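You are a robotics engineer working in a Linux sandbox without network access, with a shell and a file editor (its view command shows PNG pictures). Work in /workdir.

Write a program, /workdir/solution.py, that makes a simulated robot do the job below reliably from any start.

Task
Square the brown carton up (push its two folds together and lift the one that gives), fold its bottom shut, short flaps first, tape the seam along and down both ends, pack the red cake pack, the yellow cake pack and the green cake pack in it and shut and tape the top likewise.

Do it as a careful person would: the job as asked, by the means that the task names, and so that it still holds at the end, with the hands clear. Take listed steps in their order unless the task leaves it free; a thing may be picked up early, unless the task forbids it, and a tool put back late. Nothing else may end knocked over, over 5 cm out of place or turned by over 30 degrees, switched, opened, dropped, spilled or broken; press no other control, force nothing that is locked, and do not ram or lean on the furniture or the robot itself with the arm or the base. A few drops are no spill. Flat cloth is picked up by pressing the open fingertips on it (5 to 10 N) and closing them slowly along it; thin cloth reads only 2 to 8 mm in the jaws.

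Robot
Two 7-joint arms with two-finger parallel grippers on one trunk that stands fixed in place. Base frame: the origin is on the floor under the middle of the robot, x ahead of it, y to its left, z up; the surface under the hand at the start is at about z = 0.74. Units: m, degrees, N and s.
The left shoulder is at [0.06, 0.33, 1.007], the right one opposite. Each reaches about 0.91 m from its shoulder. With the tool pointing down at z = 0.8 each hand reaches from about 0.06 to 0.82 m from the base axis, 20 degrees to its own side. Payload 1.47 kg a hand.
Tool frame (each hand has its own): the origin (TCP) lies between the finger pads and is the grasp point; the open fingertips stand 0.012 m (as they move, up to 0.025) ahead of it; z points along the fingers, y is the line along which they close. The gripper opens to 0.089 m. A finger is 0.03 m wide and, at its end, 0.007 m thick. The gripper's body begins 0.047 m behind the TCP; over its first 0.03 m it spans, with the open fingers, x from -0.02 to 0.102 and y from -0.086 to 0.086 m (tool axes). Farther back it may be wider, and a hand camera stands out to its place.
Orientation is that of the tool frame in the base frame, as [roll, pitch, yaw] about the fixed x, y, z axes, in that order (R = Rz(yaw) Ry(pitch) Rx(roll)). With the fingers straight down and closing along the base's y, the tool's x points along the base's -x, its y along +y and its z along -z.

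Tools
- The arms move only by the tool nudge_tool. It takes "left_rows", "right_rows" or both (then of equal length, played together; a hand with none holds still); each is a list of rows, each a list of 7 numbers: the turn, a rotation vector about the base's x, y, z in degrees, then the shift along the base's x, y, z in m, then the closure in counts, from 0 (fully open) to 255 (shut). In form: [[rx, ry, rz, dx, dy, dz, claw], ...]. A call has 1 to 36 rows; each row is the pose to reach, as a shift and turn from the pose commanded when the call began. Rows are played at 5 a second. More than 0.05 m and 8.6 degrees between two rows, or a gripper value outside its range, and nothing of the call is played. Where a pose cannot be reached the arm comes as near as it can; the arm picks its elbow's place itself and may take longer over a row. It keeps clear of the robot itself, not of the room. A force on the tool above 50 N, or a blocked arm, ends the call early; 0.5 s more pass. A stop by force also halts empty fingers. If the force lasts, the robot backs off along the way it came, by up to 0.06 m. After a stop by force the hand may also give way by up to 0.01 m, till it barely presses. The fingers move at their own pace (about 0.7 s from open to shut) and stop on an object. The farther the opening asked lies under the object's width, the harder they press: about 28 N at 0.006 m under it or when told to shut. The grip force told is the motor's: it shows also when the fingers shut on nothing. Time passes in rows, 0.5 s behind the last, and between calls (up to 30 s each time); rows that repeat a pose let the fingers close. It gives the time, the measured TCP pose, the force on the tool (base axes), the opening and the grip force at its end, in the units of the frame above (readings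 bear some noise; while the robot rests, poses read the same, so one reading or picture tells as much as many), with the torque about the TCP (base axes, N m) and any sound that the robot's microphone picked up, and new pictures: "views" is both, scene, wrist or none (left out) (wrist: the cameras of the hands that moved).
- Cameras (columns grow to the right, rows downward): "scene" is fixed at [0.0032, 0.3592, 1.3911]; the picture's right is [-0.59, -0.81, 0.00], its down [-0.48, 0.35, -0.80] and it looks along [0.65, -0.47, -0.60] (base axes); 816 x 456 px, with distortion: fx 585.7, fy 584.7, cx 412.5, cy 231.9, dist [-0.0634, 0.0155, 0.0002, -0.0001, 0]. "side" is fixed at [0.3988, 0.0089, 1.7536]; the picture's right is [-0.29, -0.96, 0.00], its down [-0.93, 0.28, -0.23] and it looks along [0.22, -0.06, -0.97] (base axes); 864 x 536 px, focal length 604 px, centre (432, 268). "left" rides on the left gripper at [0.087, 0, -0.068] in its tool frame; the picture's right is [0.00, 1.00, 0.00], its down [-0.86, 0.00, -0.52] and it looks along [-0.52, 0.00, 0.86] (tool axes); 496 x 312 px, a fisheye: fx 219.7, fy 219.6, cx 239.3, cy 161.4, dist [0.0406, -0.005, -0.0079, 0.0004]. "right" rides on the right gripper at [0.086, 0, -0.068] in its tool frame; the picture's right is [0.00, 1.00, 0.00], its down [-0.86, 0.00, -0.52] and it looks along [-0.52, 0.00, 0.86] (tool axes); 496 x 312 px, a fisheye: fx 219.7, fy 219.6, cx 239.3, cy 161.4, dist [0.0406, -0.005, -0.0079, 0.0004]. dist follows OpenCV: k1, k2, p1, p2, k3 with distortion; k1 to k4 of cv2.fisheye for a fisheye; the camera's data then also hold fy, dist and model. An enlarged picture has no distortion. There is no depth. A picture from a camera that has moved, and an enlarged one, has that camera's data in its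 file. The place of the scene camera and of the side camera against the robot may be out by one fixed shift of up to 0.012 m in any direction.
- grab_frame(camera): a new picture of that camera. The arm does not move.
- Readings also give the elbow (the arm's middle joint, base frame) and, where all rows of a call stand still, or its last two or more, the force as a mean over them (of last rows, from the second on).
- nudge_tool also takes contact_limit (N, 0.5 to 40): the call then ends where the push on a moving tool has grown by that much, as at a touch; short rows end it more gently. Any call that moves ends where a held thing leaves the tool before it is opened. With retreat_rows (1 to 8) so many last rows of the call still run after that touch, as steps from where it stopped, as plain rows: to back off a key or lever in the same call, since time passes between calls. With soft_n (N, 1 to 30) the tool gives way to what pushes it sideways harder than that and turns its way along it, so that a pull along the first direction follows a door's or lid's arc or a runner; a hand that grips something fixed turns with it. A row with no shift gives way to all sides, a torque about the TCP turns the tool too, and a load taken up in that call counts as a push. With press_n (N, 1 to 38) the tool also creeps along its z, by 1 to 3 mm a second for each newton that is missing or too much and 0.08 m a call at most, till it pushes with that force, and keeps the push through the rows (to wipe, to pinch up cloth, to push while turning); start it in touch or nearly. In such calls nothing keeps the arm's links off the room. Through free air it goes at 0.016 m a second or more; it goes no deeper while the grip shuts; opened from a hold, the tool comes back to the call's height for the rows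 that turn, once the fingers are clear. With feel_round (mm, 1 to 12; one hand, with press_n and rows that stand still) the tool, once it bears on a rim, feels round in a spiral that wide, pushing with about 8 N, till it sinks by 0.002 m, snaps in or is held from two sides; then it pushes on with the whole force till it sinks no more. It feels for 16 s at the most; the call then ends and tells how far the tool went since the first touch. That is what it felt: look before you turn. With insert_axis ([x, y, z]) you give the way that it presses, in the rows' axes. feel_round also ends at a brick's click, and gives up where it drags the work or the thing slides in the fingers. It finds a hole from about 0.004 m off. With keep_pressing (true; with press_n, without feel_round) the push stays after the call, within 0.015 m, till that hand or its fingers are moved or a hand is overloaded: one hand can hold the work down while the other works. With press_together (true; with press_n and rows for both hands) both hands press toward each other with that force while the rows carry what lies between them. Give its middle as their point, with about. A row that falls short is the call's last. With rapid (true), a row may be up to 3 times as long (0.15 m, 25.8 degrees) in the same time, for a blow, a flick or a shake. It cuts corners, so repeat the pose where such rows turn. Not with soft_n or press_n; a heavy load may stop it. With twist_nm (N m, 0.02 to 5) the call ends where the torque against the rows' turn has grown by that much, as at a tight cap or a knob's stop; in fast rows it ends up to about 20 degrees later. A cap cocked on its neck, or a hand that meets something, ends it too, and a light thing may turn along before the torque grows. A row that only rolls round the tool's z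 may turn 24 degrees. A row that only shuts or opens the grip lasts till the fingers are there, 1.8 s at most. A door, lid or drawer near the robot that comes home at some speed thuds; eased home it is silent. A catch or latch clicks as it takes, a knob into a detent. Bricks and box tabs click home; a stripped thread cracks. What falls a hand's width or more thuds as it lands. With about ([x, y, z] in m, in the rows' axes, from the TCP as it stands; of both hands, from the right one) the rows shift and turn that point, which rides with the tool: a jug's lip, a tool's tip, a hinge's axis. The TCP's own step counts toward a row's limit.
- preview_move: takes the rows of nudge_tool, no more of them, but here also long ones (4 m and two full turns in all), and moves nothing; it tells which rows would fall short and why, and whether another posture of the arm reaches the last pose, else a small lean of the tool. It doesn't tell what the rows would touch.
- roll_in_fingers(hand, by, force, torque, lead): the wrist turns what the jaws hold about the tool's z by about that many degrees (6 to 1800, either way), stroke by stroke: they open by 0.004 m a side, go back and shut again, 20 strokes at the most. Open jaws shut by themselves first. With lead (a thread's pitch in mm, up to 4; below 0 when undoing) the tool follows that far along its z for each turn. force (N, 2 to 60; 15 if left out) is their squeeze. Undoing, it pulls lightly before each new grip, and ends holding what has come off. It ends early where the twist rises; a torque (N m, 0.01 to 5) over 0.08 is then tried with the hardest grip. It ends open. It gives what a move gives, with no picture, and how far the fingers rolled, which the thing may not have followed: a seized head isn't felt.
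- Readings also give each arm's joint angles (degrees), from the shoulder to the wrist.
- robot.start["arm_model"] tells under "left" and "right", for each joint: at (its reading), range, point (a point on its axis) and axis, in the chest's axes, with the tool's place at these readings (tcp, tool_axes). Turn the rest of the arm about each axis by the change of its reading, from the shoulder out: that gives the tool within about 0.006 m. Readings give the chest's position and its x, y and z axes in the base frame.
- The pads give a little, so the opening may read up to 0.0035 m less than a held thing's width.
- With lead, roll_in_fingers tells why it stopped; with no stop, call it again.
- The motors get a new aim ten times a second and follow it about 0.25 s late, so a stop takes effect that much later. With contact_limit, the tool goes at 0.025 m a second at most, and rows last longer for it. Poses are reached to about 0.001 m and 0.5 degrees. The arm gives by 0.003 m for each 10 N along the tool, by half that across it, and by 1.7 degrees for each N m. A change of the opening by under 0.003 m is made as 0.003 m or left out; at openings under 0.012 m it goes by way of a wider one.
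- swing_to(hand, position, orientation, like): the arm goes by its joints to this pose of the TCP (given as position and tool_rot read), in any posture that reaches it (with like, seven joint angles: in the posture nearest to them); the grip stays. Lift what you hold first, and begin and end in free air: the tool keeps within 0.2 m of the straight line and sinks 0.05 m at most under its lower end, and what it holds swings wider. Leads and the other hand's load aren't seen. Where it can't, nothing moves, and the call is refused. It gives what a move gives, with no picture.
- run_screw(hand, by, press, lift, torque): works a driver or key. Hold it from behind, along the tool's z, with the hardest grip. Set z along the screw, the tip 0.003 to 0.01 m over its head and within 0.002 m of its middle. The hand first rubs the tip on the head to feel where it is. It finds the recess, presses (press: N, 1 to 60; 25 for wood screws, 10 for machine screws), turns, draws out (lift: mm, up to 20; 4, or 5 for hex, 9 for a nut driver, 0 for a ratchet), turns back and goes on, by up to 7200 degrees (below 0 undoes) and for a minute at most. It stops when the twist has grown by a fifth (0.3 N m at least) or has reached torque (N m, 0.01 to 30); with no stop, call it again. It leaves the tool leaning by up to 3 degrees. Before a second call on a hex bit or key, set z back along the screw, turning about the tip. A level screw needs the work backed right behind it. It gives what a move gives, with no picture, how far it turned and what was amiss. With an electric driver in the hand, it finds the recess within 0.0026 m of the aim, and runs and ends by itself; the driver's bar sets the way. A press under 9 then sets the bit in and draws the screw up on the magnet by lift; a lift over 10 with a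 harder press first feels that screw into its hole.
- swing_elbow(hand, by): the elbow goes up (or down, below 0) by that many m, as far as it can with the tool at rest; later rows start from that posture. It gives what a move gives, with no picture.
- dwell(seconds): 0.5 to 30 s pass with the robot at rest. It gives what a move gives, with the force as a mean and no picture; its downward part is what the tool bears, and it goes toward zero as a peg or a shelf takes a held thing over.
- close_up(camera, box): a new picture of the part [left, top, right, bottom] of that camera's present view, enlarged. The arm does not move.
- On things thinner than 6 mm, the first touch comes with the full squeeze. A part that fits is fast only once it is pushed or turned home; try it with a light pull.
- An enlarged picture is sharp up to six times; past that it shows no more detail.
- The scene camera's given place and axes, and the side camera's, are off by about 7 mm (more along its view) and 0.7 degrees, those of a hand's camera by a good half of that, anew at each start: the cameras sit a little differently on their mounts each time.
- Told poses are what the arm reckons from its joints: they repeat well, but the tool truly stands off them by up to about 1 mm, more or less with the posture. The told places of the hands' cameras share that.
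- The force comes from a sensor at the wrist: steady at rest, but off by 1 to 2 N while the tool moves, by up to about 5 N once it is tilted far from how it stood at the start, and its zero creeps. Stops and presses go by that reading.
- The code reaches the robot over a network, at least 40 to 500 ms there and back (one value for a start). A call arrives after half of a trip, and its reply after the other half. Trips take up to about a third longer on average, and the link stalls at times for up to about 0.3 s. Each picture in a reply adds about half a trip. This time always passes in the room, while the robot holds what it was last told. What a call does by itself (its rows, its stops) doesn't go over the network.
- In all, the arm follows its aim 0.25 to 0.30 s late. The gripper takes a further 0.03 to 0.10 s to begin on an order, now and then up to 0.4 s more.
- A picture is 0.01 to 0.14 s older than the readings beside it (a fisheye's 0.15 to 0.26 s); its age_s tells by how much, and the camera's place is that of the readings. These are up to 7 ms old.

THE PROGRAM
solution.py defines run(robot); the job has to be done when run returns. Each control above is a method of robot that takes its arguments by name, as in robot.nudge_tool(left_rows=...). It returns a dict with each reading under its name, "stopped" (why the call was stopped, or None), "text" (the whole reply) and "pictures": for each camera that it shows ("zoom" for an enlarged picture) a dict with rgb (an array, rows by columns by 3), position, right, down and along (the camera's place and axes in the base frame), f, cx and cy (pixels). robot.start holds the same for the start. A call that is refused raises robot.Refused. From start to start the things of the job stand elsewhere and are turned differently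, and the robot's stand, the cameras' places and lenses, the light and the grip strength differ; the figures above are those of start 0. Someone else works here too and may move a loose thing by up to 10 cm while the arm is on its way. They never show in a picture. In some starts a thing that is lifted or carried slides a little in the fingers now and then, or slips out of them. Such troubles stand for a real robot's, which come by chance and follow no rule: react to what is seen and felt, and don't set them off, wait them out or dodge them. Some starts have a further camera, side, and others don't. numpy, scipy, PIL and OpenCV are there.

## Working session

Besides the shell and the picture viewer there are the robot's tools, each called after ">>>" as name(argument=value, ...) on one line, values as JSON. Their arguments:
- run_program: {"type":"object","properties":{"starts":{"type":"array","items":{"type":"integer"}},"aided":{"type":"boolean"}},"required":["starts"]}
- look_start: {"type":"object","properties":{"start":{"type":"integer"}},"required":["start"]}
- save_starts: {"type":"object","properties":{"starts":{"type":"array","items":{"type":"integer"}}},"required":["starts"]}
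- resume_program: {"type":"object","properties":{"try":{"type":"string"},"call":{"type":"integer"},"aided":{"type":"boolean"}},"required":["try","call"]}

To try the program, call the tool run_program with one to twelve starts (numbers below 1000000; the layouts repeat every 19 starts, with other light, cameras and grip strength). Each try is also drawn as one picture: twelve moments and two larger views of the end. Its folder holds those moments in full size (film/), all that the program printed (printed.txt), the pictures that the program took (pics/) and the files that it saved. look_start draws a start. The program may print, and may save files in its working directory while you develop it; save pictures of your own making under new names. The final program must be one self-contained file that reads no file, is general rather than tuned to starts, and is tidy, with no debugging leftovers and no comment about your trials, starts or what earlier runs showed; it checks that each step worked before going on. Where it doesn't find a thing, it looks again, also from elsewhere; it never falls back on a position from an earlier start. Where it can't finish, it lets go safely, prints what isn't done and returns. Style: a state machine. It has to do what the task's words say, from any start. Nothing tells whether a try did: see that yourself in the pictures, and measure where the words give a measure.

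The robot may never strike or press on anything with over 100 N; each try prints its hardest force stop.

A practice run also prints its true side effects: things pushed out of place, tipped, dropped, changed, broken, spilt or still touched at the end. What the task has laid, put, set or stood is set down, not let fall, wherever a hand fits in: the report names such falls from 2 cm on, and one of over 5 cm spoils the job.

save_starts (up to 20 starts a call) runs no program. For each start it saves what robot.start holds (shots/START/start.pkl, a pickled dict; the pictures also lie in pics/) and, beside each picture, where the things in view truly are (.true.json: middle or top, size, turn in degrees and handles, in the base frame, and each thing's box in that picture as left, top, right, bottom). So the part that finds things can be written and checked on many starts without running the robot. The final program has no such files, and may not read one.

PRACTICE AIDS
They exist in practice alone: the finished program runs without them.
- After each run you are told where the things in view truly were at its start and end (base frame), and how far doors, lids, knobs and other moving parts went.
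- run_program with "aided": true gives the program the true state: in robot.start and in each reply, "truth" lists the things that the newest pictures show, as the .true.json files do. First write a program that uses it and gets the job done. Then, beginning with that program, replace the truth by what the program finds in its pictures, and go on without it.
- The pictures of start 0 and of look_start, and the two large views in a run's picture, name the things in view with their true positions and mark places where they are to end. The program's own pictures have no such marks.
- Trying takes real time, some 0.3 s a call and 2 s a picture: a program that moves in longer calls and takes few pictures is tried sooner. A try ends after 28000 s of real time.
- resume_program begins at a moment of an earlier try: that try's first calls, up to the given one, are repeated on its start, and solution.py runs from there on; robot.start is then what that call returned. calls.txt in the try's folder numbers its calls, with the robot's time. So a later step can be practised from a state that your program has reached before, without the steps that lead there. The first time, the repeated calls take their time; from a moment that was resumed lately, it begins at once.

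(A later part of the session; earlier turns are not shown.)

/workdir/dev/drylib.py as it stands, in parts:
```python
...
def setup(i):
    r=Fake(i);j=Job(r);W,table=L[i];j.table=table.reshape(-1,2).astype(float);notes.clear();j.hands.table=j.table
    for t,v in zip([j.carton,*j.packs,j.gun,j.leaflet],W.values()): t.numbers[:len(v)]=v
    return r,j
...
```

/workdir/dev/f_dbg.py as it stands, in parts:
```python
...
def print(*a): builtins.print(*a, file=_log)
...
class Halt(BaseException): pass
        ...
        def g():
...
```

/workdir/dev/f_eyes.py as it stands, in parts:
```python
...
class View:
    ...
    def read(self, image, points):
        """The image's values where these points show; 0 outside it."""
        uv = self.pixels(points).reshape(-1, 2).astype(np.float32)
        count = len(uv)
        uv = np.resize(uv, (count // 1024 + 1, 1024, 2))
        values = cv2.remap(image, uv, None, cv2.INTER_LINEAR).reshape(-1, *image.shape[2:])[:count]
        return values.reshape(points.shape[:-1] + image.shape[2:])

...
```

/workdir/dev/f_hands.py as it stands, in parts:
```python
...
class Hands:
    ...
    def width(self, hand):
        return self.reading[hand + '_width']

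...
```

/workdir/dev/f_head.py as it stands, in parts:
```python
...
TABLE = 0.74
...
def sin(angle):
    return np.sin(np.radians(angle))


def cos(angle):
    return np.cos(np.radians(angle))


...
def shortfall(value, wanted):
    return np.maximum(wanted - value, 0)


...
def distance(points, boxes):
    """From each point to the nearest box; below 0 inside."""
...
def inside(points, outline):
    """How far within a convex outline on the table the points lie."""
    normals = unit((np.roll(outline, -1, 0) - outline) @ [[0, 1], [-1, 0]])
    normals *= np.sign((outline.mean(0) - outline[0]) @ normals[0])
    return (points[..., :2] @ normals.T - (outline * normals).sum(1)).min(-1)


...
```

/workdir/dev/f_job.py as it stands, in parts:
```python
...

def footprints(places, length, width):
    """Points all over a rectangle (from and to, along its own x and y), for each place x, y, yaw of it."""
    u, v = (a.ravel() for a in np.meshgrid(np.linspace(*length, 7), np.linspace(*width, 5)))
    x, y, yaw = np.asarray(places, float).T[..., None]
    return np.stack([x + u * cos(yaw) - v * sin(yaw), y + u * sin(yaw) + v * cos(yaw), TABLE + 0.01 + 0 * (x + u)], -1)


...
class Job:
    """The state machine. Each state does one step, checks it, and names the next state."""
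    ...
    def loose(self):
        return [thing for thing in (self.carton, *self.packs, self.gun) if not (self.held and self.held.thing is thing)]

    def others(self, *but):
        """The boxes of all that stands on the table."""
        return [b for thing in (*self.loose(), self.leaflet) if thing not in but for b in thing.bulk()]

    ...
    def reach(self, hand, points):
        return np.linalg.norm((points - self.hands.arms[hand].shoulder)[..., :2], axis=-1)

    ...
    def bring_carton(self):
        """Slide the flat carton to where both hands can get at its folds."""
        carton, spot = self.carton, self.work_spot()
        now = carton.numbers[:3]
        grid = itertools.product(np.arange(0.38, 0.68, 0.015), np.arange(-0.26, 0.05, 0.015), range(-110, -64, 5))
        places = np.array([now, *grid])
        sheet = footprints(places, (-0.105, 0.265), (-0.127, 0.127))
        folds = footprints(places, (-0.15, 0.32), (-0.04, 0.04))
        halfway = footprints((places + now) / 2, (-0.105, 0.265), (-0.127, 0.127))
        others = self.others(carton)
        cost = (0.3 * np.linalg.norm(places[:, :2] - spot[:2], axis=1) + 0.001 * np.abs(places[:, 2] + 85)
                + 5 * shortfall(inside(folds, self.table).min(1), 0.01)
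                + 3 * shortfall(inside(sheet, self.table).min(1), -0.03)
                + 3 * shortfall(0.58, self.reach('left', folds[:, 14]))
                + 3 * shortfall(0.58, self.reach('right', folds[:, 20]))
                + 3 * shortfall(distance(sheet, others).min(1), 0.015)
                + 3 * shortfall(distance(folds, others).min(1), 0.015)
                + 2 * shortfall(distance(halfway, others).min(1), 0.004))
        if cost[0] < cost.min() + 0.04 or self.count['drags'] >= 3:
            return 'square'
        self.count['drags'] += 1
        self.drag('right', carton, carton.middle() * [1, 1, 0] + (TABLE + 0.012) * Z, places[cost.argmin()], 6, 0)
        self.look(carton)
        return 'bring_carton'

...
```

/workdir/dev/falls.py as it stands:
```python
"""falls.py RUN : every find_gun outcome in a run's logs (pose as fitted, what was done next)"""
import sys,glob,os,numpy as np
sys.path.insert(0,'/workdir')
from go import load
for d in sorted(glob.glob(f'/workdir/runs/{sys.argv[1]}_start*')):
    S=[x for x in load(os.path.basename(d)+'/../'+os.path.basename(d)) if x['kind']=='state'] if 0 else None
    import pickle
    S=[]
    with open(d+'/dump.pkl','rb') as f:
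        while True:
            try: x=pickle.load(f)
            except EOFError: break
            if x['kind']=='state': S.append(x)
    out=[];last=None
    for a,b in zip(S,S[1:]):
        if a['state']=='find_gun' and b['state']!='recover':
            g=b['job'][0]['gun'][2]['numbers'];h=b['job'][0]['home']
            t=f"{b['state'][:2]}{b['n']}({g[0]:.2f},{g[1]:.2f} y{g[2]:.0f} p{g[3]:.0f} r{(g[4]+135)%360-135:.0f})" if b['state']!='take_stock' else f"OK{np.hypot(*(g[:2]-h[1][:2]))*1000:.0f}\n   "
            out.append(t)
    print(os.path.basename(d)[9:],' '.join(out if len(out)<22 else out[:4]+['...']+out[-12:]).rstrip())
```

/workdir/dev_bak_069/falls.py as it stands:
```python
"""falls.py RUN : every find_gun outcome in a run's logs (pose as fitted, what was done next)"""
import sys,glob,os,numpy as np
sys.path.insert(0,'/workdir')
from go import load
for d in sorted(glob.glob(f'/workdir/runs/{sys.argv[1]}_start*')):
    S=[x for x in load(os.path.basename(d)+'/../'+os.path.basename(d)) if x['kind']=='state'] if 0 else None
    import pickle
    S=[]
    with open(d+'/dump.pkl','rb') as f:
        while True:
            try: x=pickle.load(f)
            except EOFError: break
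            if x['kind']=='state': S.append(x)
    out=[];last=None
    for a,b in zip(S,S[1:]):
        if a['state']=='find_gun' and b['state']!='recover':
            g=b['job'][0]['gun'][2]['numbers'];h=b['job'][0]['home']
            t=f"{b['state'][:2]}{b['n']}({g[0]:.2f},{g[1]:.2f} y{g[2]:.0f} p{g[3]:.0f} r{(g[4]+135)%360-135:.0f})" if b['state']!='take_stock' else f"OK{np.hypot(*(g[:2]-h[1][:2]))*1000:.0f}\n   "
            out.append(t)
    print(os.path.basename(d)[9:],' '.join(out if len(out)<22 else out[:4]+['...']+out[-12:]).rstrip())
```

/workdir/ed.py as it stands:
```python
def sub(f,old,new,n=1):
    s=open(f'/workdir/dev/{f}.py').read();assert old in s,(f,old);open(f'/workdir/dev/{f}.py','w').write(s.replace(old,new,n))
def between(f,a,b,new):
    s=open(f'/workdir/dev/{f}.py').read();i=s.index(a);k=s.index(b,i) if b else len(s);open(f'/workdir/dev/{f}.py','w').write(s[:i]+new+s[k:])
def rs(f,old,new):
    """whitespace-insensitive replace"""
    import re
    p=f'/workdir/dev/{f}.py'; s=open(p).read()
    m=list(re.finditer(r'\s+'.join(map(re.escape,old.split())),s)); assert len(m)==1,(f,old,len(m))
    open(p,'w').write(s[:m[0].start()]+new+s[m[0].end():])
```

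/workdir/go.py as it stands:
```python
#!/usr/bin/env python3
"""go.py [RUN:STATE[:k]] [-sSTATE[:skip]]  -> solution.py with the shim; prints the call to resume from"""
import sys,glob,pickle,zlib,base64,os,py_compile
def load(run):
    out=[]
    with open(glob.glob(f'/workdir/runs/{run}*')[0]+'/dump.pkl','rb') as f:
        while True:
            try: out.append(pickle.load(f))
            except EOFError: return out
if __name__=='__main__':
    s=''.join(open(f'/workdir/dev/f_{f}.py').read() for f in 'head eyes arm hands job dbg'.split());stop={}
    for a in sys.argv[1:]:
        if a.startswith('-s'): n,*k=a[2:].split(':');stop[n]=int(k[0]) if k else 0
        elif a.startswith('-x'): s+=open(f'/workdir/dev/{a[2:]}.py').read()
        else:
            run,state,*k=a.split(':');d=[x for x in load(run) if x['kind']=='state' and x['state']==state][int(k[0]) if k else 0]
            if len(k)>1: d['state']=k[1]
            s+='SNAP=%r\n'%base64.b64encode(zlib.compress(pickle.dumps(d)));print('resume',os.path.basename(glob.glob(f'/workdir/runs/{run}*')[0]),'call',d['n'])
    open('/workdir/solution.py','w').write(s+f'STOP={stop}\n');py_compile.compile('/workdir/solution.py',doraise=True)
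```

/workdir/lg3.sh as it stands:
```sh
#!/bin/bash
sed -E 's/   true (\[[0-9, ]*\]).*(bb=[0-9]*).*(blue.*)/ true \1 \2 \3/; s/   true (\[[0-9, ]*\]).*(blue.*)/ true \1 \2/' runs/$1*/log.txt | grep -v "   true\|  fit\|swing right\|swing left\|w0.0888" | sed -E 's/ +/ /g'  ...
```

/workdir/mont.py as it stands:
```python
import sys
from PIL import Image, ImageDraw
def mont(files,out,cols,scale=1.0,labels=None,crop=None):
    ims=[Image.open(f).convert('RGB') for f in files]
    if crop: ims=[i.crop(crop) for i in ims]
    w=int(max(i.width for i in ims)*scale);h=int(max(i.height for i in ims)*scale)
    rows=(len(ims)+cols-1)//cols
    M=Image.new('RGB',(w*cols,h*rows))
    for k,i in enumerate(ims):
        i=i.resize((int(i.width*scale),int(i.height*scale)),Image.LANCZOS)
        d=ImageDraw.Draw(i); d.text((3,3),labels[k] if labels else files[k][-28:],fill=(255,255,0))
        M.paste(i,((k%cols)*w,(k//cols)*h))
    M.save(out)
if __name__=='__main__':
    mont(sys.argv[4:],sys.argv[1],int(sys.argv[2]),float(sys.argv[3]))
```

```bash
cd /workdir && cat > dev/d14.py <<'E'
"""exact clearances of the flat carton's place, under noise"""
exec(open('/workdir/dev/drylib.py').read())
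rng=np.random.default_rng(1)
Job.approach=lambda s,**w:None
def dense(place,length,width):
    u,v=(a.ravel() for a in np.meshgrid(np.arange(length[0],length[1]+.001,.005),np.arange(width[0],width[1]+.001,.004)))
    x,y,yaw=place;return np.stack([x+u*cos(yaw)-v*sin(yaw),y+u*sin(yaw)+v*cos(yaw),TABLE+.025+0*u],-1)
def drag(s,hand,thing,point,goal,*a):
    if thing is s.carton: s.swept=min(s.swept,min(distance(dense(thing.numbers[:3]+f*(goal-thing.numbers[:3]),(-.105,.265),(-.127,.127))-.018*Z,s.others(thing)).min() for f in np.linspace(.1,1,10)))
    thing.numbers=np.array([*(goal+rng.normal(0,[.007,.007,1.5])),*thing.numbers[3:]])
Job.drag=drag;Job.look=lambda *a,**k:None
for i in range(19):
    out=[]
    for k in range(5):
        r,j=setup(i);j.swept=1
        for t in j.loose(): t.numbers[:3]+=rng.normal(0,[.002,.002,.6])
        state='make_room'
        while state!='square': state=getattr(j,state)()
        p=j.carton.numbers[:3];o=j.others(j.carton)
        out.append('%3.0f/%3.0f/%3.0f/%3.0f d%d'%(*(1000*min(.099,distance(dense(p,*a),o).min()) for a in (((-.145,-.105),(-.028,.028)),((.265,.302),(-.028,.028)),((-.105,.265),(-.127,.127)))),min(99,j.swept*1000),j.count['drags']))
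    print('%2d'%i,' | '.join(out),p,flush=True)
E
OMP_NUM_THREADS=1 python3 dev/d14.py
```

```text
 0  73/ 62/ 41/ 35 d1 |  68/ 68/ 49/ 40 d1 |  68/ 67/ 49/ 35 d1 |  62/ 67/ 49/ 34 d1 |  71/ 64/ 46/ 37 d1 [  0.5   -0.14 -84.3 ]
 1  48/ 99/ 28/ 99 d0 |  50/ 99/ 27/ 99 d0 |  59/ 99/ 64/ 36 d1 |  49/ 99/ 28/ 99 d0 |  49/ 99/ 32/ 99 d0 [   0.53   -0.09 -102.56]
 2  99/-10/ 15/  9 d1 |  99/-10/  8/  6 d1 |  99/-10/  8/  5 d1 |  99/-10/  2/  7 d1 |  99/ -8/  6/ 14 d1 [  0.45  -0.15 -94.88]
 3  43/ 99/ 60/ 64 d1 |  96/ 99/ 83/ 99 d0 |  95/ 99/ 81/ 99 d0 |  35/ 99/ 60/ 66 d1 |  47/ 99/ 71/ 66 d1 [  0.51  -0.13 -83.76]
 4  17/ 99/ 57/ 56 d1 |  21/ 99/ 61/ 56 d1 |  31/ 99/ 70/ 56 d1 |  32/ 99/ 71/ 61 d1 |  23/ 99/ 63/ 53 d1 [  0.54  -0.12 -85.64]
 5  67/ 39/ 62/ 20 d1 |  70/ 43/ 69/ 22 d1 |  72/ 37/ 60/ 20 d1 |  73/ 37/ 66/ 19 d1 |  82/ 27/ 54/ 22 d1 [  0.49  -0.1  -84.15]
 6  30/ 26/ 31/ 10 d1 |  16/ 31/  7/  5 d1 |  26/ 26/  7/  4 d1 |  30/ 33/ 15/  2 d1 |  17/ 36/ 11/  4 d1 [  0.55  -0.09 -90.49]
 7  99/ 42/ 45/ 38 d1 |  99/ 35/ 38/ 48 d1 |  99/ 42/ 43/ 40 d1 |  99/ 26/ 27/ 40 d1 |  99/ 33/ 35/ 36 d1 [  0.51  -0.12 -86.73]
 8  77/ 99/ 90/ 90 d1 |  64/ 99/ 96/ 89 d1 |  37/ 99/ 70/ 78 d1 |  67/ 99/ 98/ 90 d1 |  59/ 99/ 88/ 88 d1 [  0.5   -0.14 -84.65]
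 9  66/ 57/ 80/ 33 d1 |  77/ 40/ 66/ 31 d1 |  66/ 62/ 68/ 27 d1 |  85/ 31/ 66/ 32 d1 |  66/ 56/ 71/ 31 d1 [  0.5   -0.11 -85.21]
10  67/ 21/ 33/ 11 d1 |  75/ 34/ 24/ 11 d1 |  46/ 20/ 26/ 11 d1 |  72/ 45/ 32/ 11 d1 |  78/ 35/ 23/ 11 d1 [  0.51  -0.13 -91.18]
11  23/ 99/ 44/ 41 d1 |  26/ 99/ 52/ 45 d1 |  23/ 99/ 47/ 42 d1 |  32/ 99/ 58/ 42 d1 |  32/ 99/ 53/ 44 d1 [  0.5   -0.13 -84.45]
12  99/ 44/ 79/ 99 d0 |  99/ 60/ 93/ 99 d0 |  99/ 52/ 86/ 99 d0 |  99/ 50/ 85/ 99 d0 |  99/ 52/ 85/ 99 d0 [  0.52  -0.17 -90.54]
13  48/ 99/ 84/ 13 d1 |  44/ 99/ 84/ 15 d1 |  40/ 99/ 80/ 10 d1 |  48/ 99/ 87/ 15 d1 |  42/ 99/ 76/  9 d1 [  0.53  -0.12 -81.52]
14  92/ 40/ 40/ 31 d1 |  98/ 37/ 43/ 34 d1 |  84/ 39/ 47/ 29 d1 |  86/ 44/ 48/ 34 d1 |  74/ 40/ 42/ 32 d1 [  0.59  -0.07 -87.55]
15  63/ 99/ 99/ 41 d1 |  51/ 99/ 90/ 41 d1 |  69/ 99/ 99/ 40 d1 |  61/ 99/ 99/ 40 d1 |  53/ 99/ 91/ 42 d1 [  0.5   -0.12 -88.84]
16  49/ 43/ 43/ 36 d1 |  69/ 22/ 20/ 37 d1 |  46/ 40/ 48/ 36 d1 |  53/ 37/ 37/ 37 d1 |  55/ 35/ 39/ 37 d1 [  0.49  -0.12 -85.64]
17  45/ 23/ 12/  3 d1 |  39/ 41/  9/  3 d1 |  18/ 41/ 31/  8 d1 |  30/ 22/ 24/  4 d1 |  24/ 43/ 25/  4 d1 [  0.42  -0.08 -91.06]
18  34/ 99/ 67/ 39 d1 |  32/ 85/ 67/ 38 d1 |  29/ 99/ 65/ 34 d1 |  25/ 89/ 57/ 32 d1 |  31/ 89/ 66/ 38 d1 [  0.57  -0.11 -85.48]
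```

```bash
cd /workdir && python3 - <<'E'
from ed import *
sub('f_job','''def footprints(places, length, width):
    """Points all over a rectangle (from and to, along its own x and y), for each place x, y, yaw of it."""
    u, v = (a.ravel() for a in np.meshgrid(np.linspace(*length, 7), np.linspace(*width, 5)))''','''def footprints(places, length, width, counts=(7, 5)):
    """Points all over a rectangle (from and to, along its own x and y), for each place x, y, yaw of it."""
    u, v = (a.ravel() for a in np.meshgrid(np.linspace(*length, counts[0]), np.linspace(*width, counts[1])))''')
between('f_job',"        sheet = footprints(places, (-0.105, 0.265)","            return 'square'\n        self.count['drags'] += 1",'''        sheet, halfway = (footprints(at, (-0.105, 0.265), (-0.127, 0.127), (13, 11))
                          for at in (places, (places + now) / 2))
        left, right = (footprints(places, beside, (-0.04, 0.04)) for beside in ((-0.15, -0.105), (0.265, 0.31)))
        fingers, others = np.hstack([left, right]), self.others(carton)
        cost = (0.3 * np.linalg.norm(places[:, :2] - spot[:2], axis=1) + 0.001 * np.abs(places[:, 2] + 85)
                + 5 * shortfall(inside(fingers, self.table).min(1), 0.01)
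                + 3 * shortfall(inside(sheet, self.table).min(1), -0.03)
                + 3 * shortfall(0.6, self.reach('left', left.mean(1)))
                + 3 * shortfall(0.58, self.reach('right', right.mean(1)))
                + 3 * shortfall(distance(sheet, others).min(1), 0.015)
                + 8 * shortfall(distance(fingers + 0.015 * Z, others).min(1), 0.015)
                + 2 * shortfall(distance(halfway, others).min(1), 0.004))
        if cost[0] < cost.min() + 0.04 or self.count['drags'] >= 2 + self.hands.effort:
''')
E
time OMP_NUM_THREADS=1 python3 dev/d14.py
```

```text
 0  73/ 62/ 41/ 35 d1 |  68/ 68/ 49/ 40 d1 |  68/ 67/ 49/ 35 d1 |  62/ 67/ 49/ 34 d1 |  71/ 64/ 46/ 37 d1 [  0.5   -0.14 -84.3 ]
 1  48/ 99/ 28/ 99 d0 |  50/ 99/ 27/ 99 d0 |  51/ 99/ 31/ 99 d0 |  47/ 99/ 27/ 99 d0 |  50/ 99/ 30/ 99 d0 [   0.53   -0.09 -104.17]
 2  71/ 29/ 38/  5 d1 |  76/ 27/ 34/  9 d3 |  69/ 26/ 39/  8 d1 |  77/ 31/ 40/  9 d1 |  76/ 27/ 38/  5 d1 [  0.49  -0.1  -86.29]
 3  99/ 99/ 89/ 99 d0 |  96/ 99/ 83/ 99 d0 |  95/ 99/ 81/ 99 d0 |  98/ 99/ 86/ 99 d0 |  29/ 99/ 31/ 28 d1 [  0.48  -0.12 -85.01]
 4  33/ 99/ 69/ 53 d1 |  28/ 99/ 68/ 55 d1 |  20/ 99/ 60/ 53 d2 |  20/ 99/ 60/ 55 d1 |  21/ 71/ 60/ 99 d0 [  0.58  -0.11 -76.87]
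 5  64/ 46/ 74/ 19 d1 |  71/ 37/ 66/ 17 d1 |  79/ 34/ 63/ 19 d1 |  74/ 29/ 58/ 23 d1 |  80/ 27/ 55/ 22 d2 [  0.5   -0.1  -84.09]
 6  44/ 27/ 17/  4 d1 |  39/ 30/  4/  1 d3 |  29/ 28/ 18/  1 d1 |  32/ 24/ 28/ -3 d2 |  23/ 29/ 22/  0 d3 [  0.56  -0.1  -89.01]
 7  99/ 34/ 35/ 41 d1 |  99/ 30/ 35/ 43 d1 |  99/ 41/ 46/ 37 d1 |  93/ 27/ 50/ 40 d2 |  97/ 30/ 49/ 41 d1 [  0.52  -0.12 -85.04]
 8  67/ 99/ 94/ 91 d1 |  57/ 99/ 86/ 81 d1 |  68/ 99/ 99/ 84 d1 |  45/ 99/ 84/ 82 d1 |  64/ 99/ 81/ 81 d1 [  0.48  -0.13 -83.98]
 9  74/ 45/ 74/ 28 d1 |  62/ 55/ 74/ 31 d1 |  66/ 51/ 80/ 27 d1 |  67/ 52/ 81/ 31 d1 |  77/ 54/ 82/ 27 d1 [  0.49  -0.12 -85.06]
10  48/ 34/ 24/ 14 d1 |  33/ 42/ 25/ 14 d1 |  72/ 50/ 19/ 11 d1 |  56/ 36/ 25/ 15 d1 |  86/ 28/ 34/ 13 d1 [  0.5   -0.12 -89.12]
11  39/ 99/ 66/ 47 d1 |  25/ 99/ 45/ 40 d1 |  28/ 99/ 55/ 43 d1 |  30/ 99/ 54/ 44 d1 |  19/ 99/ 36/ 27 d2 [  0.51  -0.12 -85.43]
12  99/ 60/ 93/ 99 d0 |  99/ 52/ 86/ 99 d0 |  99/ 50/ 85/ 99 d0 |  99/ 52/ 85/ 99 d0 |  99/ 50/ 83/ 99 d0 [  0.52  -0.17 -90.26]
13  63/ 99/ 99/ 14 d1 |  44/ 99/ 84/ 14 d1 |  57/ 99/ 95/ 12 d1 |  55/ 95/ 94/ 18 d1 |  72/ 99/ 99/ 10 d1 [  0.52  -0.13 -87.81]
14  79/ 50/ 51/ 28 d3 |  94/ 24/ 29/ 29 d1 |  99/ 34/ 37/ 36 d1 |  88/ 34/ 34/ 19 d1 |  99/ 39/ 11/ 16 d1 [  0.57  -0.1  -90.64]
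15  51/ 99/ 90/ 41 d1 |  69/ 99/ 99/ 40 d1 |  61/ 99/ 99/ 40 d1 |  53/ 99/ 91/ 42 d1 |  60/ 99/ 94/ 41 d1 [  0.49  -0.13 -81.17]
16  53/ 36/ 34/ 36 d1 |  57/ 42/ 40/ 33 d2 |  44/ 40/ 44/ 34 d1 |  62/ 26/ 27/ 36 d1 |  51/ 31/ 40/ 33 d1 [  0.49  -0.12 -83.13]
17  23/ 27/ 28/  4 d2 |  33/ 30/ 12/  3 d2 |  28/ 36/ 15/  2 d1 |  30/ 37/ 12/  4 d1 |  25/ 35/ 27/  6 d1 [  0.42  -0.07 -90.21]
18  27/ 92/ 61/ 34 d1 |  38/ 82/ 67/ 33 d1 |  32/ 86/ 61/ 35 d1 |  22/ 97/ 51/ 37 d1 |  29/ 88/ 66/ 38 d1 [  0.59  -0.1  -82.48]
real	4m35.352s
user	3m59.336s
sys	0m35.177s
```

```bash
cd /workdir && python3 - <<'E'
from ed import *
sub('f_job',"+ 8 * shortfall(distance(fingers","+ 5 * shortfall(distance(fingers")
E
echo "#### 251"; ./lg3.sh 070_start251 | sed -n '/TRIAL 4 begins/,$p' | grep -v "==" | head -16; grep -A12 "topple_gun call 658" runs/070_start251/log.txt | grep " fit" | cut -c1-120;  echo "#### 250"; ./lg3.sh 070_start250 | sed -n '/TRIAL 5 begins/,/TRIAL 5 ok/p' | grep -v "==" | sed -n 6,36p; echo "#### 252"; ./lg3.sh 070_start252 | sed -n '/DROP/,$p' | grep -v "==" | sed -n 8,46p
```

```text
#### 251
TRIAL 4 begins
 true [634] bb=90 blue[0.749, -0.476, 0.813]13/1
 feel [-0.002 0. 0.367 0.003] q0.83/82
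 plan left (0.03, -40, 60, 180) [0.5 1.5 1.5 1.5] [-19. 57. 62. 78. 14. 62. -92.]
 plan left (0.075, 45, -1) [0.4 1.5 1.5 1.5] [-75. -3. 108. 119. 56. 34. -77.]
DROP at 0.83 [ 0.584 -0.394 1.024]
 [641] nudge t=1273 R[ 0.585 -0.394 1.024] F[-0.5 0.3 0.3] w0.0675 g0 
 [643] nudge t=1276 R[ 0.585 -0.394 1.024] F[-0.4 0.5 0.5] w0.0000 g20 
tape: let go
 [650] nudge t=1288 R[ 0.644 -0.528 1.098] F[-0.2 0.6 0. ] w0.0883 g0 
 true [652] bb=90 blue[0.576, -0.387, 0.789]80/90
 true [662] bb=90 blue[0.576, -0.387, 0.789]80/90
topple_gun: the tape gun has moved
 [663] nudge t=1312 R[ 0.561 -0.425 0.996] F[-0.3 0.4 -0.2] w0.0883 g0 
 true [677] bb=90 blue[0.576, -0.387, 0.789]80/90
topple_gun: the tape gun has moved
   fit Gun[ 0.547 -0.53 ][-98.18  -21.064 267.136   0.022] q0.66/30
   fit Carton[ 0.521 -0.065][-70.7  90.8  90.   90.   89.8  90. ] q0.85/319
   fit green[   0.753    0.14  -120.713] q0.80/64
#### 250
DROP at 0.83 [ 0.614 -0.383 0.977]
 [702] nudge t=1612 R[ 0.614 -0.383 0.977] F[ 0.5 0.8 -1.8] w0.0684 g0 
 [704] nudge t=1616 R[ 0.614 -0.383 0.977] F[ 0.5 0.8 -1.7] w0.0000 g17 
tape: let go
 [705] nudge t=1617 R[ 0.602 -0.386 1.002] F[ 0.3 1.1 -1.7] w0.0000 g16 
 true [727] bb=90 blue[0.662, -0.268, 0.827]86/90
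 [730] nudge t=1672 R[ 0.66 -0.276 0.834] F[-1.2 -1.3 -1.9] w0.0000 g16 
topple_gun: the roll is not between the jaws
 [731] nudge t=1676 R[ 0.661 -0.287 0.999] F[-0.8 -1.1 -2.3] w0.0000 g16 
 true [749] bb=90 blue[0.664, -0.243, 0.789]82/90
topple_gun: the tape gun is not where it was
 true [765] bb=90 blue[0.664, -0.243, 0.789]82/90
 [768] nudge t=1760 R[ 0.666 -0.232 0.82 ] F[-1.9 -1. 1.3] w0.0545 g20 
 [769] nudge t=1763 R[ 0.65 -0.23 0.817] F[ 0.1 0.5 -6.2] w0.0540 g20 
 fallen Gun[ 0.64 -0.244][ 92.081 -3.794 183.681 -0.001] q0.64/223
 [784] nudge t=1802 R[ 0.523 -0.364 1.08 ] F[ 0.7 -0.1 -2. ] w0.0716 g0 
 true [788] bb=90 blue[0.642, -0.246, 0.768]92/177
 [789] nudge t=1811 R[ 0.628 -0.375 0.824] F[-0.2 -0.4 -2.3] w0.0721 g0 
 [790] nudge t=1814 R[ 0.628 -0.375 0.773] F[-0.1 -0.2 -2.2] w0.0716 g0 
 [791] nudge t=1816 R[ 0.628 -0.375 0.774] F[ 1.2 -1.5 -1.7] w0.0220 g20 
 [792] nudge t=1824 R[ 0.638 -0.225 1.108] F[ 0. -0.5 -6.3] w0.0220 g20 
 true [794] bb=90 blue[0.644, -0.172, 0.969]103/109
 feel [ 0. 0. 71.794 0. ] q0.00/0
 true [800] bb=90 blue[0.827, -0.592, 0.961]-2/67
 feel [ 0. 0. 62.794 0. ] q0.00/0
 [801] nudge t=1855 R[ 0.644 -0.606 0.896] F[ 0. 1. -1.8] w0.0220 g20 
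 [802] nudge t=1861 R[ 0.62 -0.607 0.79 ] F[-2. 0.1 5.3] w0.0220 g20 
 [803] nudge t=1864 R[ 0.62 -0.607 0.79 ] F[ 0.8 1.4 -2. ] w0.0716 g0 
 [804] nudge t=1866 R[ 0.619 -0.606 0.883] F[ 0.7 1.2 -2.5] w0.0712 g0 
TRIAL 5 ok 301
#### 252
 [265] nudge t=501 R[ 0.576 -0.406 0.823] F[-0.2 0. -3.4] w0.0621 g25 
 [266] nudge t=502 R[ 0.576 -0.407 0.823] F[ 0. 0.5 -0.4] w0.0883 g0 
 [267] nudge t=505 R[ 0.518 -0.439 0.889] F[0.2 0.4 0.5] w0.0883 g0 
 fallen Gun[ 0.534 -0.446][ 98.632 -3.092 171.922 0. ] q0.52/255
 [280] nudge t=532 R[ 0.535 -0.528 1.106] F[0. 0. 0.8] w0.0715 g0 
 true [284] bb=53 blue[0.531, -0.45, 0.767]99/176
 [285] nudge t=540 R[ 0.535 -0.578 0.823] F[-0.2 0.1 0.8] w0.0715 g0 
 [286] nudge t=543 R[ 0.535 -0.578 0.772] F[-0.2 0. 0.3] w0.0715 g0 
 [287] nudge t=544 R[ 0.535 -0.578 0.772] F[-0.8 -0.7 0.3] w0.0221 g28 
 [288] nudge t=552 R[ 0.477 -0.436 1.113] F[ 0.1 0. -3.9] w0.0221 g28 
 true [290] bb=53 blue[0.478, -0.308, 1.096]98/172
 feel [ 0. 0. 65.092 0. ] q0.00/0
 true [296] bb=53 blue[0.431, -0.524, 0.977]-163/119
 feel [ 0. 0. 65.092 0. ] q0.00/0
 [297] nudge t=582 R[ 0.345 -0.569 0.807] F[-0.3 1. -0.2] w0.0221 g28 stopped=stopped in row 36 (right hand): the force on the tool changed by as much
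 [298] nudge t=584 R[ 0.345 -0.57 0.806] F[0.1 0. 0.5] w0.0712 g0 heard=thud
 [299] nudge t=586 R[ 0.344 -0.569 0.906] F[-0.1 0.5 0.7] w0.0712 g0 
find_gun: the tape gun is not to be seen
find_gun: the tape gun is not to be seen
find_gun: the tape gun is not to be seen
find_gun: the tape gun is not to be seen
find_gun: the tape gun is not to be seen
find_gun: the tape gun is not to be seen
Not done: shutting and taping its bottom, packing the red pack, packing the yellow pack, packing the green pack, shutting and taping its top, seeing t
TRIAL FAILED 966.4
```

```bash
cd /workdir && cat > dev/hangs.py <<'E'
import re,glob,sys
for R in sys.argv[1:]:
  for d in sorted(glob.glob(f'/workdir/runs/{R}_start*')):
    L=open(d+'/log.txt').read().split('\n');out=None;tilt=None;g=None;lastz=None
    for l in L:
        if l.startswith('== fetch_gun'): out=[d[-12:],l.split()[3]];n=0
        if out is None: continue
        if m:=re.search(r'true \[(\d+).*blue\[[^]]*\](-?\d+)(/(\d+))?',l): tilt=(m[2],m[4]);k=m[1]
        if m:=re.search(r'R\[([^]]*)\].*w(0\.\d+) g(\d+)',l): g=(m[2],m[3]);lastz=m[1].split()[2];st='stopped' in l
        if m:=re.search(r'feel \[([^]]*)\] q0.00',l):
            if n==0: out.append('w%s g%s'%(g[0][3:5],g[1]))
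            n+=1;out.append('%.0f:%s'%(float(m[1].split()[2]),'%s/%s'%tilt if tilt else '?'));tilt=None
        if 'does not lie' in l: out.append('NOT(z%s%s)'%(lastz,'s'*st))
        if l.startswith('== find_gun') or l.startswith('== end'):
            if n and 'w22' in out[2]: print(*out,'end z',lastz)
            out=None
E
python3 dev/hangs.py 067 069 070 | cut -c1-230; grep -n "torque" dev/f_dbg.py; head -c 600 runs/070_start252/calls.txt; grep -n "^28[7-9]\|^ *28[7-9]" runs/070_start252/calls.txt | cut -c1-300
```

```text
067_start200 395 w22 g23 68:142/113 68:9/58 end z 0.882
067_start202 408 w22 g28 35:8/134 35:-10/61 end z 0.882
067_start202 532 w22 g28 65:83/113 59:-12/62 end z 0.884
067_start205 388 w22 g28 71:4/125 71:-2/72 NOT(z1.005s) 77:-2/63 end z 0.886
067_start210 268 w22 g28 57:79/124 57:31/59 end z 0.883
067_start212 265 w22 g28 50:-50/42 end z 1.214
067_start214 269 w22 g28 62:140/44 74:16/61 end z 0.886
067_start214 502 w22 g27 47:45/137 59:17/50 59:18/63 end z 0.881
067_start214 812 w22 g28 49:127/135 40:16/60 end z 0.878
067_start217 520 w22 g28 57:58/123 57:-25/58 end z 0.882
/067_start93 421 w22 g28 63:118/52 63:20/54 end z 0.887
069_start228 285 w22 g28 69:-5/120 72:0/66 NOT(z1.008s) 72:1/65 end z 0.885
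069_start232 400 w22 g26 60:85/124 60:19/60 end z 0.88
069_start232 849 w22 g26 62:101/136 80:20/57 80:21/75 NOT(z1.008s) 86:18/63 end z 0.885
069_start237 637 w22 g28 57:64/125 57:-18/58 end z 0.884
069_start239 309 w22 g28 62:158/137 end z 1.093
069_start239 342 w22 g28 56:-77/52 68:15/69 68:16/58 end z 0.887
069_start239 866 w22 g28 56:150/129 56:15/64 NOT(z0.99s) 59:16/59 end z 0.878
069_start242 445 w22 g28 53:45/132 53:23/61 end z 0.881
069_start242 581 w22 g28 58:111/126 58:22/61 end z 0.88
070_start249 450 w22 g24 61:103/132 61:-4/69 NOT(z1.007s) 67:-4/61 end z 0.887
070_start249 641 w22 g24 58:-8/42 58:-4/46 end z 0.887
070_start249 1013 w22 g25 57:81/50 57:-5/60 end z 0.886
070_start249 1212 w22 g25 49:-14/130 49:-6/57 end z 0.883
070_start250 437 w22 g19 65:33/114 62:-1/65 end z 0.882
070_start250 550 w22 g20 61:107/120 61:-1/61 end z 0.882
070_start250 783 w22 g20 72:103/109 63:-2/67 end z 0.883
070_start250 1002 w22 g20 68:141/111 62:-2/67 end z 0.882
070_start252 279 w22 g28 65:98/172 65:-163/119 end z 0.906
070_start253 295 w22 g21 71:87/118 71:-24/69 NOT(z1.007s) 74:-24/62 NOT(z1.s) 74:-24/63 NOT(z1.002s) 77:-23/59 end z 0.887
070_start256 300 w22 g28 67:92/120 end z 1.1
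070_start256 380 w22 g27 56:-68/53 50:-17/61 end z 0.887
070_start256 602 w22 g28 53:-39/128 50:-18/58 end z 0.885
070_start256 819 w22 g28 60:104/123 60:-19/58 end z 0.882
070_start256 1109 w22 g28 63:61/118 60:-19/60 NOT(z0.896s) 60:-18/60 NOT(z0.897s) 57:-19/63 NOT(z0.998s) 57:-18/61 NOT(z0.994s) 57:-18/62 NOT(z0.898s) 57:-18/59 end z 0.88
070_start258 651 w22 g28 66:133/117 66:15/58 end z 0.881
070_start258 798 w22 g28 55:70/124 55:15/57 end z 0.882
070_start258 895 w22 g28 64:96/121 64:14/56 end z 0.885
070_start263 284 w22 g28 67:101/124 67:-15/67 NOT(z1.004s) 70:-14/62 NOT(z0.997s) 73:-14/60 NOT(z0.996s) 76:-14/61 end z 0.887
070_start263 927 w22 g28 63:55/119 63:-14/58 end z 0.883
070_start263 1042 w22 g27 56:77/126 56:-14/58 end z 0.882
070_start264 267 w22 g22 67:131/113 61:20/63 end z 0.882
070_start264 461 w22 g22 67:168/111 58:19/68 end z 0.883
070_start264 595 w22 g22 58:105/125 55:19/64 end z 0.882
070_start264 763 w22 g22 56:129/54 56:18/66 end z 0.887
070_start264 871 w22 g22 64:123/116 64:18/60 end z 0.882
070_start264 1004 w22 g22 63:114/120 63:18/61 end z 0.881
070_start264 1113 w22 g22 57:92/58 57:18/66 end z 0.886
070_start264 1371 w22 g22 67:127/112 64:17/62 end z 0.883
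070_start265 275 w22 g26 42:109/143 42:1/67 NOT(z0.991s) end z 1.214
070_start265 310 w22 g26 65:-29/127 65:1/70 NOT(z1.007s) 65:1/61 end z 0.886
070_start265 520 w22 g26 75:74/119 75:3/68 NOT(z1.001s) 75:1/66 NOT(z1.002s) end z 1.248
070_start265 569 w22 g26 49:-45/132 40:2/56 end z 0.992
070_start265 715 w22 g26 64:102/114 64:1/58 end z 0.882
070_start265 850 w22 g26 71:79/122 71:2/68 NOT(z1.007s) 74:1/61 end z 0.886
070_start265 991 w22 g26 56:83/112 53:1/63 end z 0.882
1 1.2 s dwell
2 1.4 s grab_frame
3 1.6 s grab_frame
4 3.4 s swing_to
5 5.0 s swing_to
6 6.7 s swing_to
7 8.2 s swing_to
8 9.9 s swing_to
9 11.1 s swing_to
10 12.7 s swing_to
11 14.3 s swing_to
12 15.9 s swing_to
13 17.6 s swing_to
14 19.2 s swing_to
15 20.8 s swing_to
16 21.9 s dwell
17 22.0 s grab_frame
18 22.2 s grab_frame
19 24.0 s swing_to
20 25.6 s swing_to
21 26.7 s dwell
22 26.8 s grab_frame
23 27.0 s grab_frame
24 29.0 s swing_to
25 30.7 s swing_to
26 32.3 s swing_to
27 34.1 s swing_to
28 35.9 s swing_to
29 37.0 s dwell
30 37.2 s grab_frame
31 37.4 s grab_frame
32 54.1 s swing_to
33 55287:287 544.5 s nudge_tool
288:288 552.1 s nudge_tool
289:289 553.3 s dwell
```

```bash
cd /workdir && f(){ grep -v "==\|nudge.* g0 $" | uniq -f2; }; echo "#### 253"; ./lg3.sh 070_start253 | sed -n '/TRIAL 2 begins/,$p' | f | head -50; echo "#### 265"; ./lg3.sh 070_start265 | sed -n '/TRIAL 6 begins/,$p' | f | head -12; python3 dev/falls.py 070 | grep -A3 "^253\|^260" | cut -c1-900; python3 mont.py v/a.png 3 0.75 $(for s in 253 260 265; do ls runs/070_start$s/film/* | tail -1; done)
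```

```text
#### 253
TRIAL 2 begins
DROP at 0.43 [0.581 0.024 1.132]
 [440] nudge t=969 R[0.582 0.025 1.131] F[-0.1 0. 0.4] w0.0684 g0 heard=thud
 [442] nudge t=973 R[0.582 0.025 1.132] F[-0.2 0.1 0.3] w0.0000 g17 
return_gun: let go
 true [449] bb=90 blue[0.55, -0.075, 0.789]71/90
topple_gun: the tape gun is not where it was
 true [488] bb=90 blue[0.55, -0.075, 0.789]71/90
 [508] nudge t=1132 R[ 0.557 -0.056 0.83 ] F[ 0.2 -0.2 0.2] w0.0564 g21 
 [509] nudge t=1135 R[ 0.58 -0.065 0.827] F[ 0. -0.4 -4. ] w0.0541 g21 
 true [517] bb=90 blue[0.582, -0.089, 0.769]49
 fallen Gun[ 0.494 -0.244][-130.911 -0.488 -0.68 0.001] q0.49/196
 true [543] bb=90 blue[0.582, -0.089, 0.769]49
 [545] nudge t=1219 R[ 0.53 -0.176 0.781] F[-0.3 -0.2 0.4] w0.0681 g0 stopped=stopped in row 10 (right hand): the force on the tool changed by as much
fetch_gun: the fingers do not go down round the tape gun
 true [551] bb=90 blue[0.582, -0.089, 0.769]49
 fallen Gun[ 0.585 -0.085][48.288 -3.78 0.924 0.003] q0.77/365
 plan right (300, 15) [1.5 1.5 1.5 1.5] [ 55. 41. -48. 83. 45. 77. 59.]
 true [565] bb=90 blue[0.582, -0.089, 0.769]49
 [569] nudge t=1274 R[ 0.603 -0.058 0.819] F[-3.3 -0.8 8.6] w0.0520 g2 
 [570] nudge t=1275 R[ 0.604 -0.057 0.819] F[-6.1 -0.8 17.6] w0.0533 g5 
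 [571] nudge t=1276 R[ 0.604 -0.057 0.819] F[-6.1 -1.4 19.4] w0.0536 g5 
 [572] nudge t=1280 R[ 0.667 -0.039 0.819] F[-4.8 -1.1 16.8] w0.0528 g4 
 [573] nudge t=1281 R[ 0.665 -0.04 0.848] F[0. 0.3 0. ] w0.0507 g0 stopped=stopped in row 3 (right hand): the held thing left the tool; the commanded 
 true [578] bb=90 blue[0.628, -0.032, 0.769]-12
 fallen Gun[ 0.63 -0.033][-12.791 -1.871 0.917 0.002] q0.85/343
 true [596] bb=90 blue[0.628, -0.032, 0.769]-12
 [599] nudge t=1333 R[ 0.553 -0.033 0.77 ] F[-0.5 -0.1 3.3] w0.0221 g21 
 [600] nudge t=1335 R[ 0.553 -0.033 0.813] F[-0.2 -0.1 -3.9] w0.0221 g21 
fetch_gun: the right arm has no clear way for the next move
 [601] nudge t=1339 R[ 0.542 -0.031 1.004] F[-0.1 -0.3 -4. ] w0.0221 g21 
recover: the right arm has no clear way for the next move
letting go: the right arm has no clear way for the next move
 [602] nudge t=1350 R[ 0.542 -0.031 0.787] F[-0.1 0. -4. ] w0.0221 g21 
 [603] nudge t=1352 R[ 0.542 -0.031 0.77 ] F[ 0. 0.1 -3. ] w0.0221 g20 
Not done: shutting and taping its bottom, packing the red pack, packing the yellow pack, packing the green pack, shutting and taping its top, seeing t
TRIAL FAILED 1358.6
#### 265
TRIAL 6 begins
DROP at 0.34 [ 0.658 -0.086 0.996]
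 [1096] nudge t=2295 R[ 0.658 -0.086 0.996] F[ 0.2 -2.6 -0.2] w0.0000 g20 
return_gun: let go
 [1097] nudge t=2296 R[ 0.644 -0.083 1.004] F[ 0.4 -2.6 -0.2] w0.0000 g19 
 true [1106] bb=90 blue[0.66, -0.025, 0.769]-50
find_gun: the tape gun is not to be seen
 true [1148] bb=90 blue[0.66, -0.025, 0.769]-50
find_gun: the tape gun is not to be seen
 true [1190] bb=90 blue[0.66, -0.025, 0.769]-50
find_gun: the tape gun is not to be seen
 true [1232] bb=90 blue[0.66, -0.025, 0.769]-50
253 to270(0.65,-0.49 y65 p-22 r-96) fe295(0.62,-0.49 y90 p-3 r178) OK2
    to476(0.54,-0.07 y89 p3 r116) to496(0.55,-0.07 y71 p-23 r-95) fe536(0.49,-0.24 y-131 p-0 r-1) fe558(0.58,-0.08 y48 p-4 r1) fe588(0.63,-0.03 y-13 p-2 r1)
254 fe245(0.56,-0.57 y146 p-5 r180) OK5
    fe397(0.76,-0.00 y111 p-1 r-3) fe424(0.70,-0.26 y58 p-3 r-0) en477(0.61,-0.48 y-16 p0 r0)
--
260 fe269(0.74,-0.37 y73 p-2 r-2) OK5
    fe434(0.66,-0.33 y1 p-3 r181) ta490(0.67,-0.57 y-0 p0 r0) ... st898(0.74,-0.59 y-2 p0 r0) fe989(0.63,0.00 y-19 p-4 r179) fe1022(0.62,0.00 y-18 p-2 r168) sl1046(0.62,0.00 y-19 p-7 r187) fe1070(0.62,-0.00 y-20 p-2 r164) fe1093(0.63,0.00 y-19 p-7 r187) sl1124(0.62,0.00 y-19 p-2 r166) fe1147(0.63,0.00 y-19 p-8 r187) fe1173(0.62,0.00 y-19 p-7 r187) sl1201(0.62,0.00 y-18 p-3 r166) fe1232(0.73,-0.24 y50 p-7 r185) en1269(0.74,-0.59 y-3 p0 r0)
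263 to261(0.58,-0.41 y72 p-22 r-90) fe284(0.54,-0.41 y99 p-5 r181) OK12
    fe572(0.64,-0.53 y12 p-2 r2) ta612(0.57,-0.48 y-14 p0 r0) to662(0.63,-0.34 y101 p-22 r-105) to679(0.63,-0.34 y101 p-23 r-107) sl696(0.63,-0.34 y101 p-21 r-103) to721(0.60,-0.37 y53 p-23 r-93) fe741(0.61,-0.39 y29 p-3 r-0) st781(0.57,-0.48 y-14 p0 r0) fe911(0.57,-0.33 y59 p-10 r187) fe927(0.56,-0.34 y56 p-7 r179) ta970(0.65,-0.50 y-14 p0 r0) to1019(0.69,-0.32 y61 p-22 r-87) fe1042(0.66,-0.31 y87 p-6 r173) ta1082(0.65,-0.50 y-14 p0 r0) to1127(0.57,-0.24 y19 p-22 r-89) to1145(0.57,-0.24 y18 p-23 r-86) fe1166(0.58,-0.29 y4 p-1 r2) en1198(0.65,-0.50 y-16 p0 r0)
```

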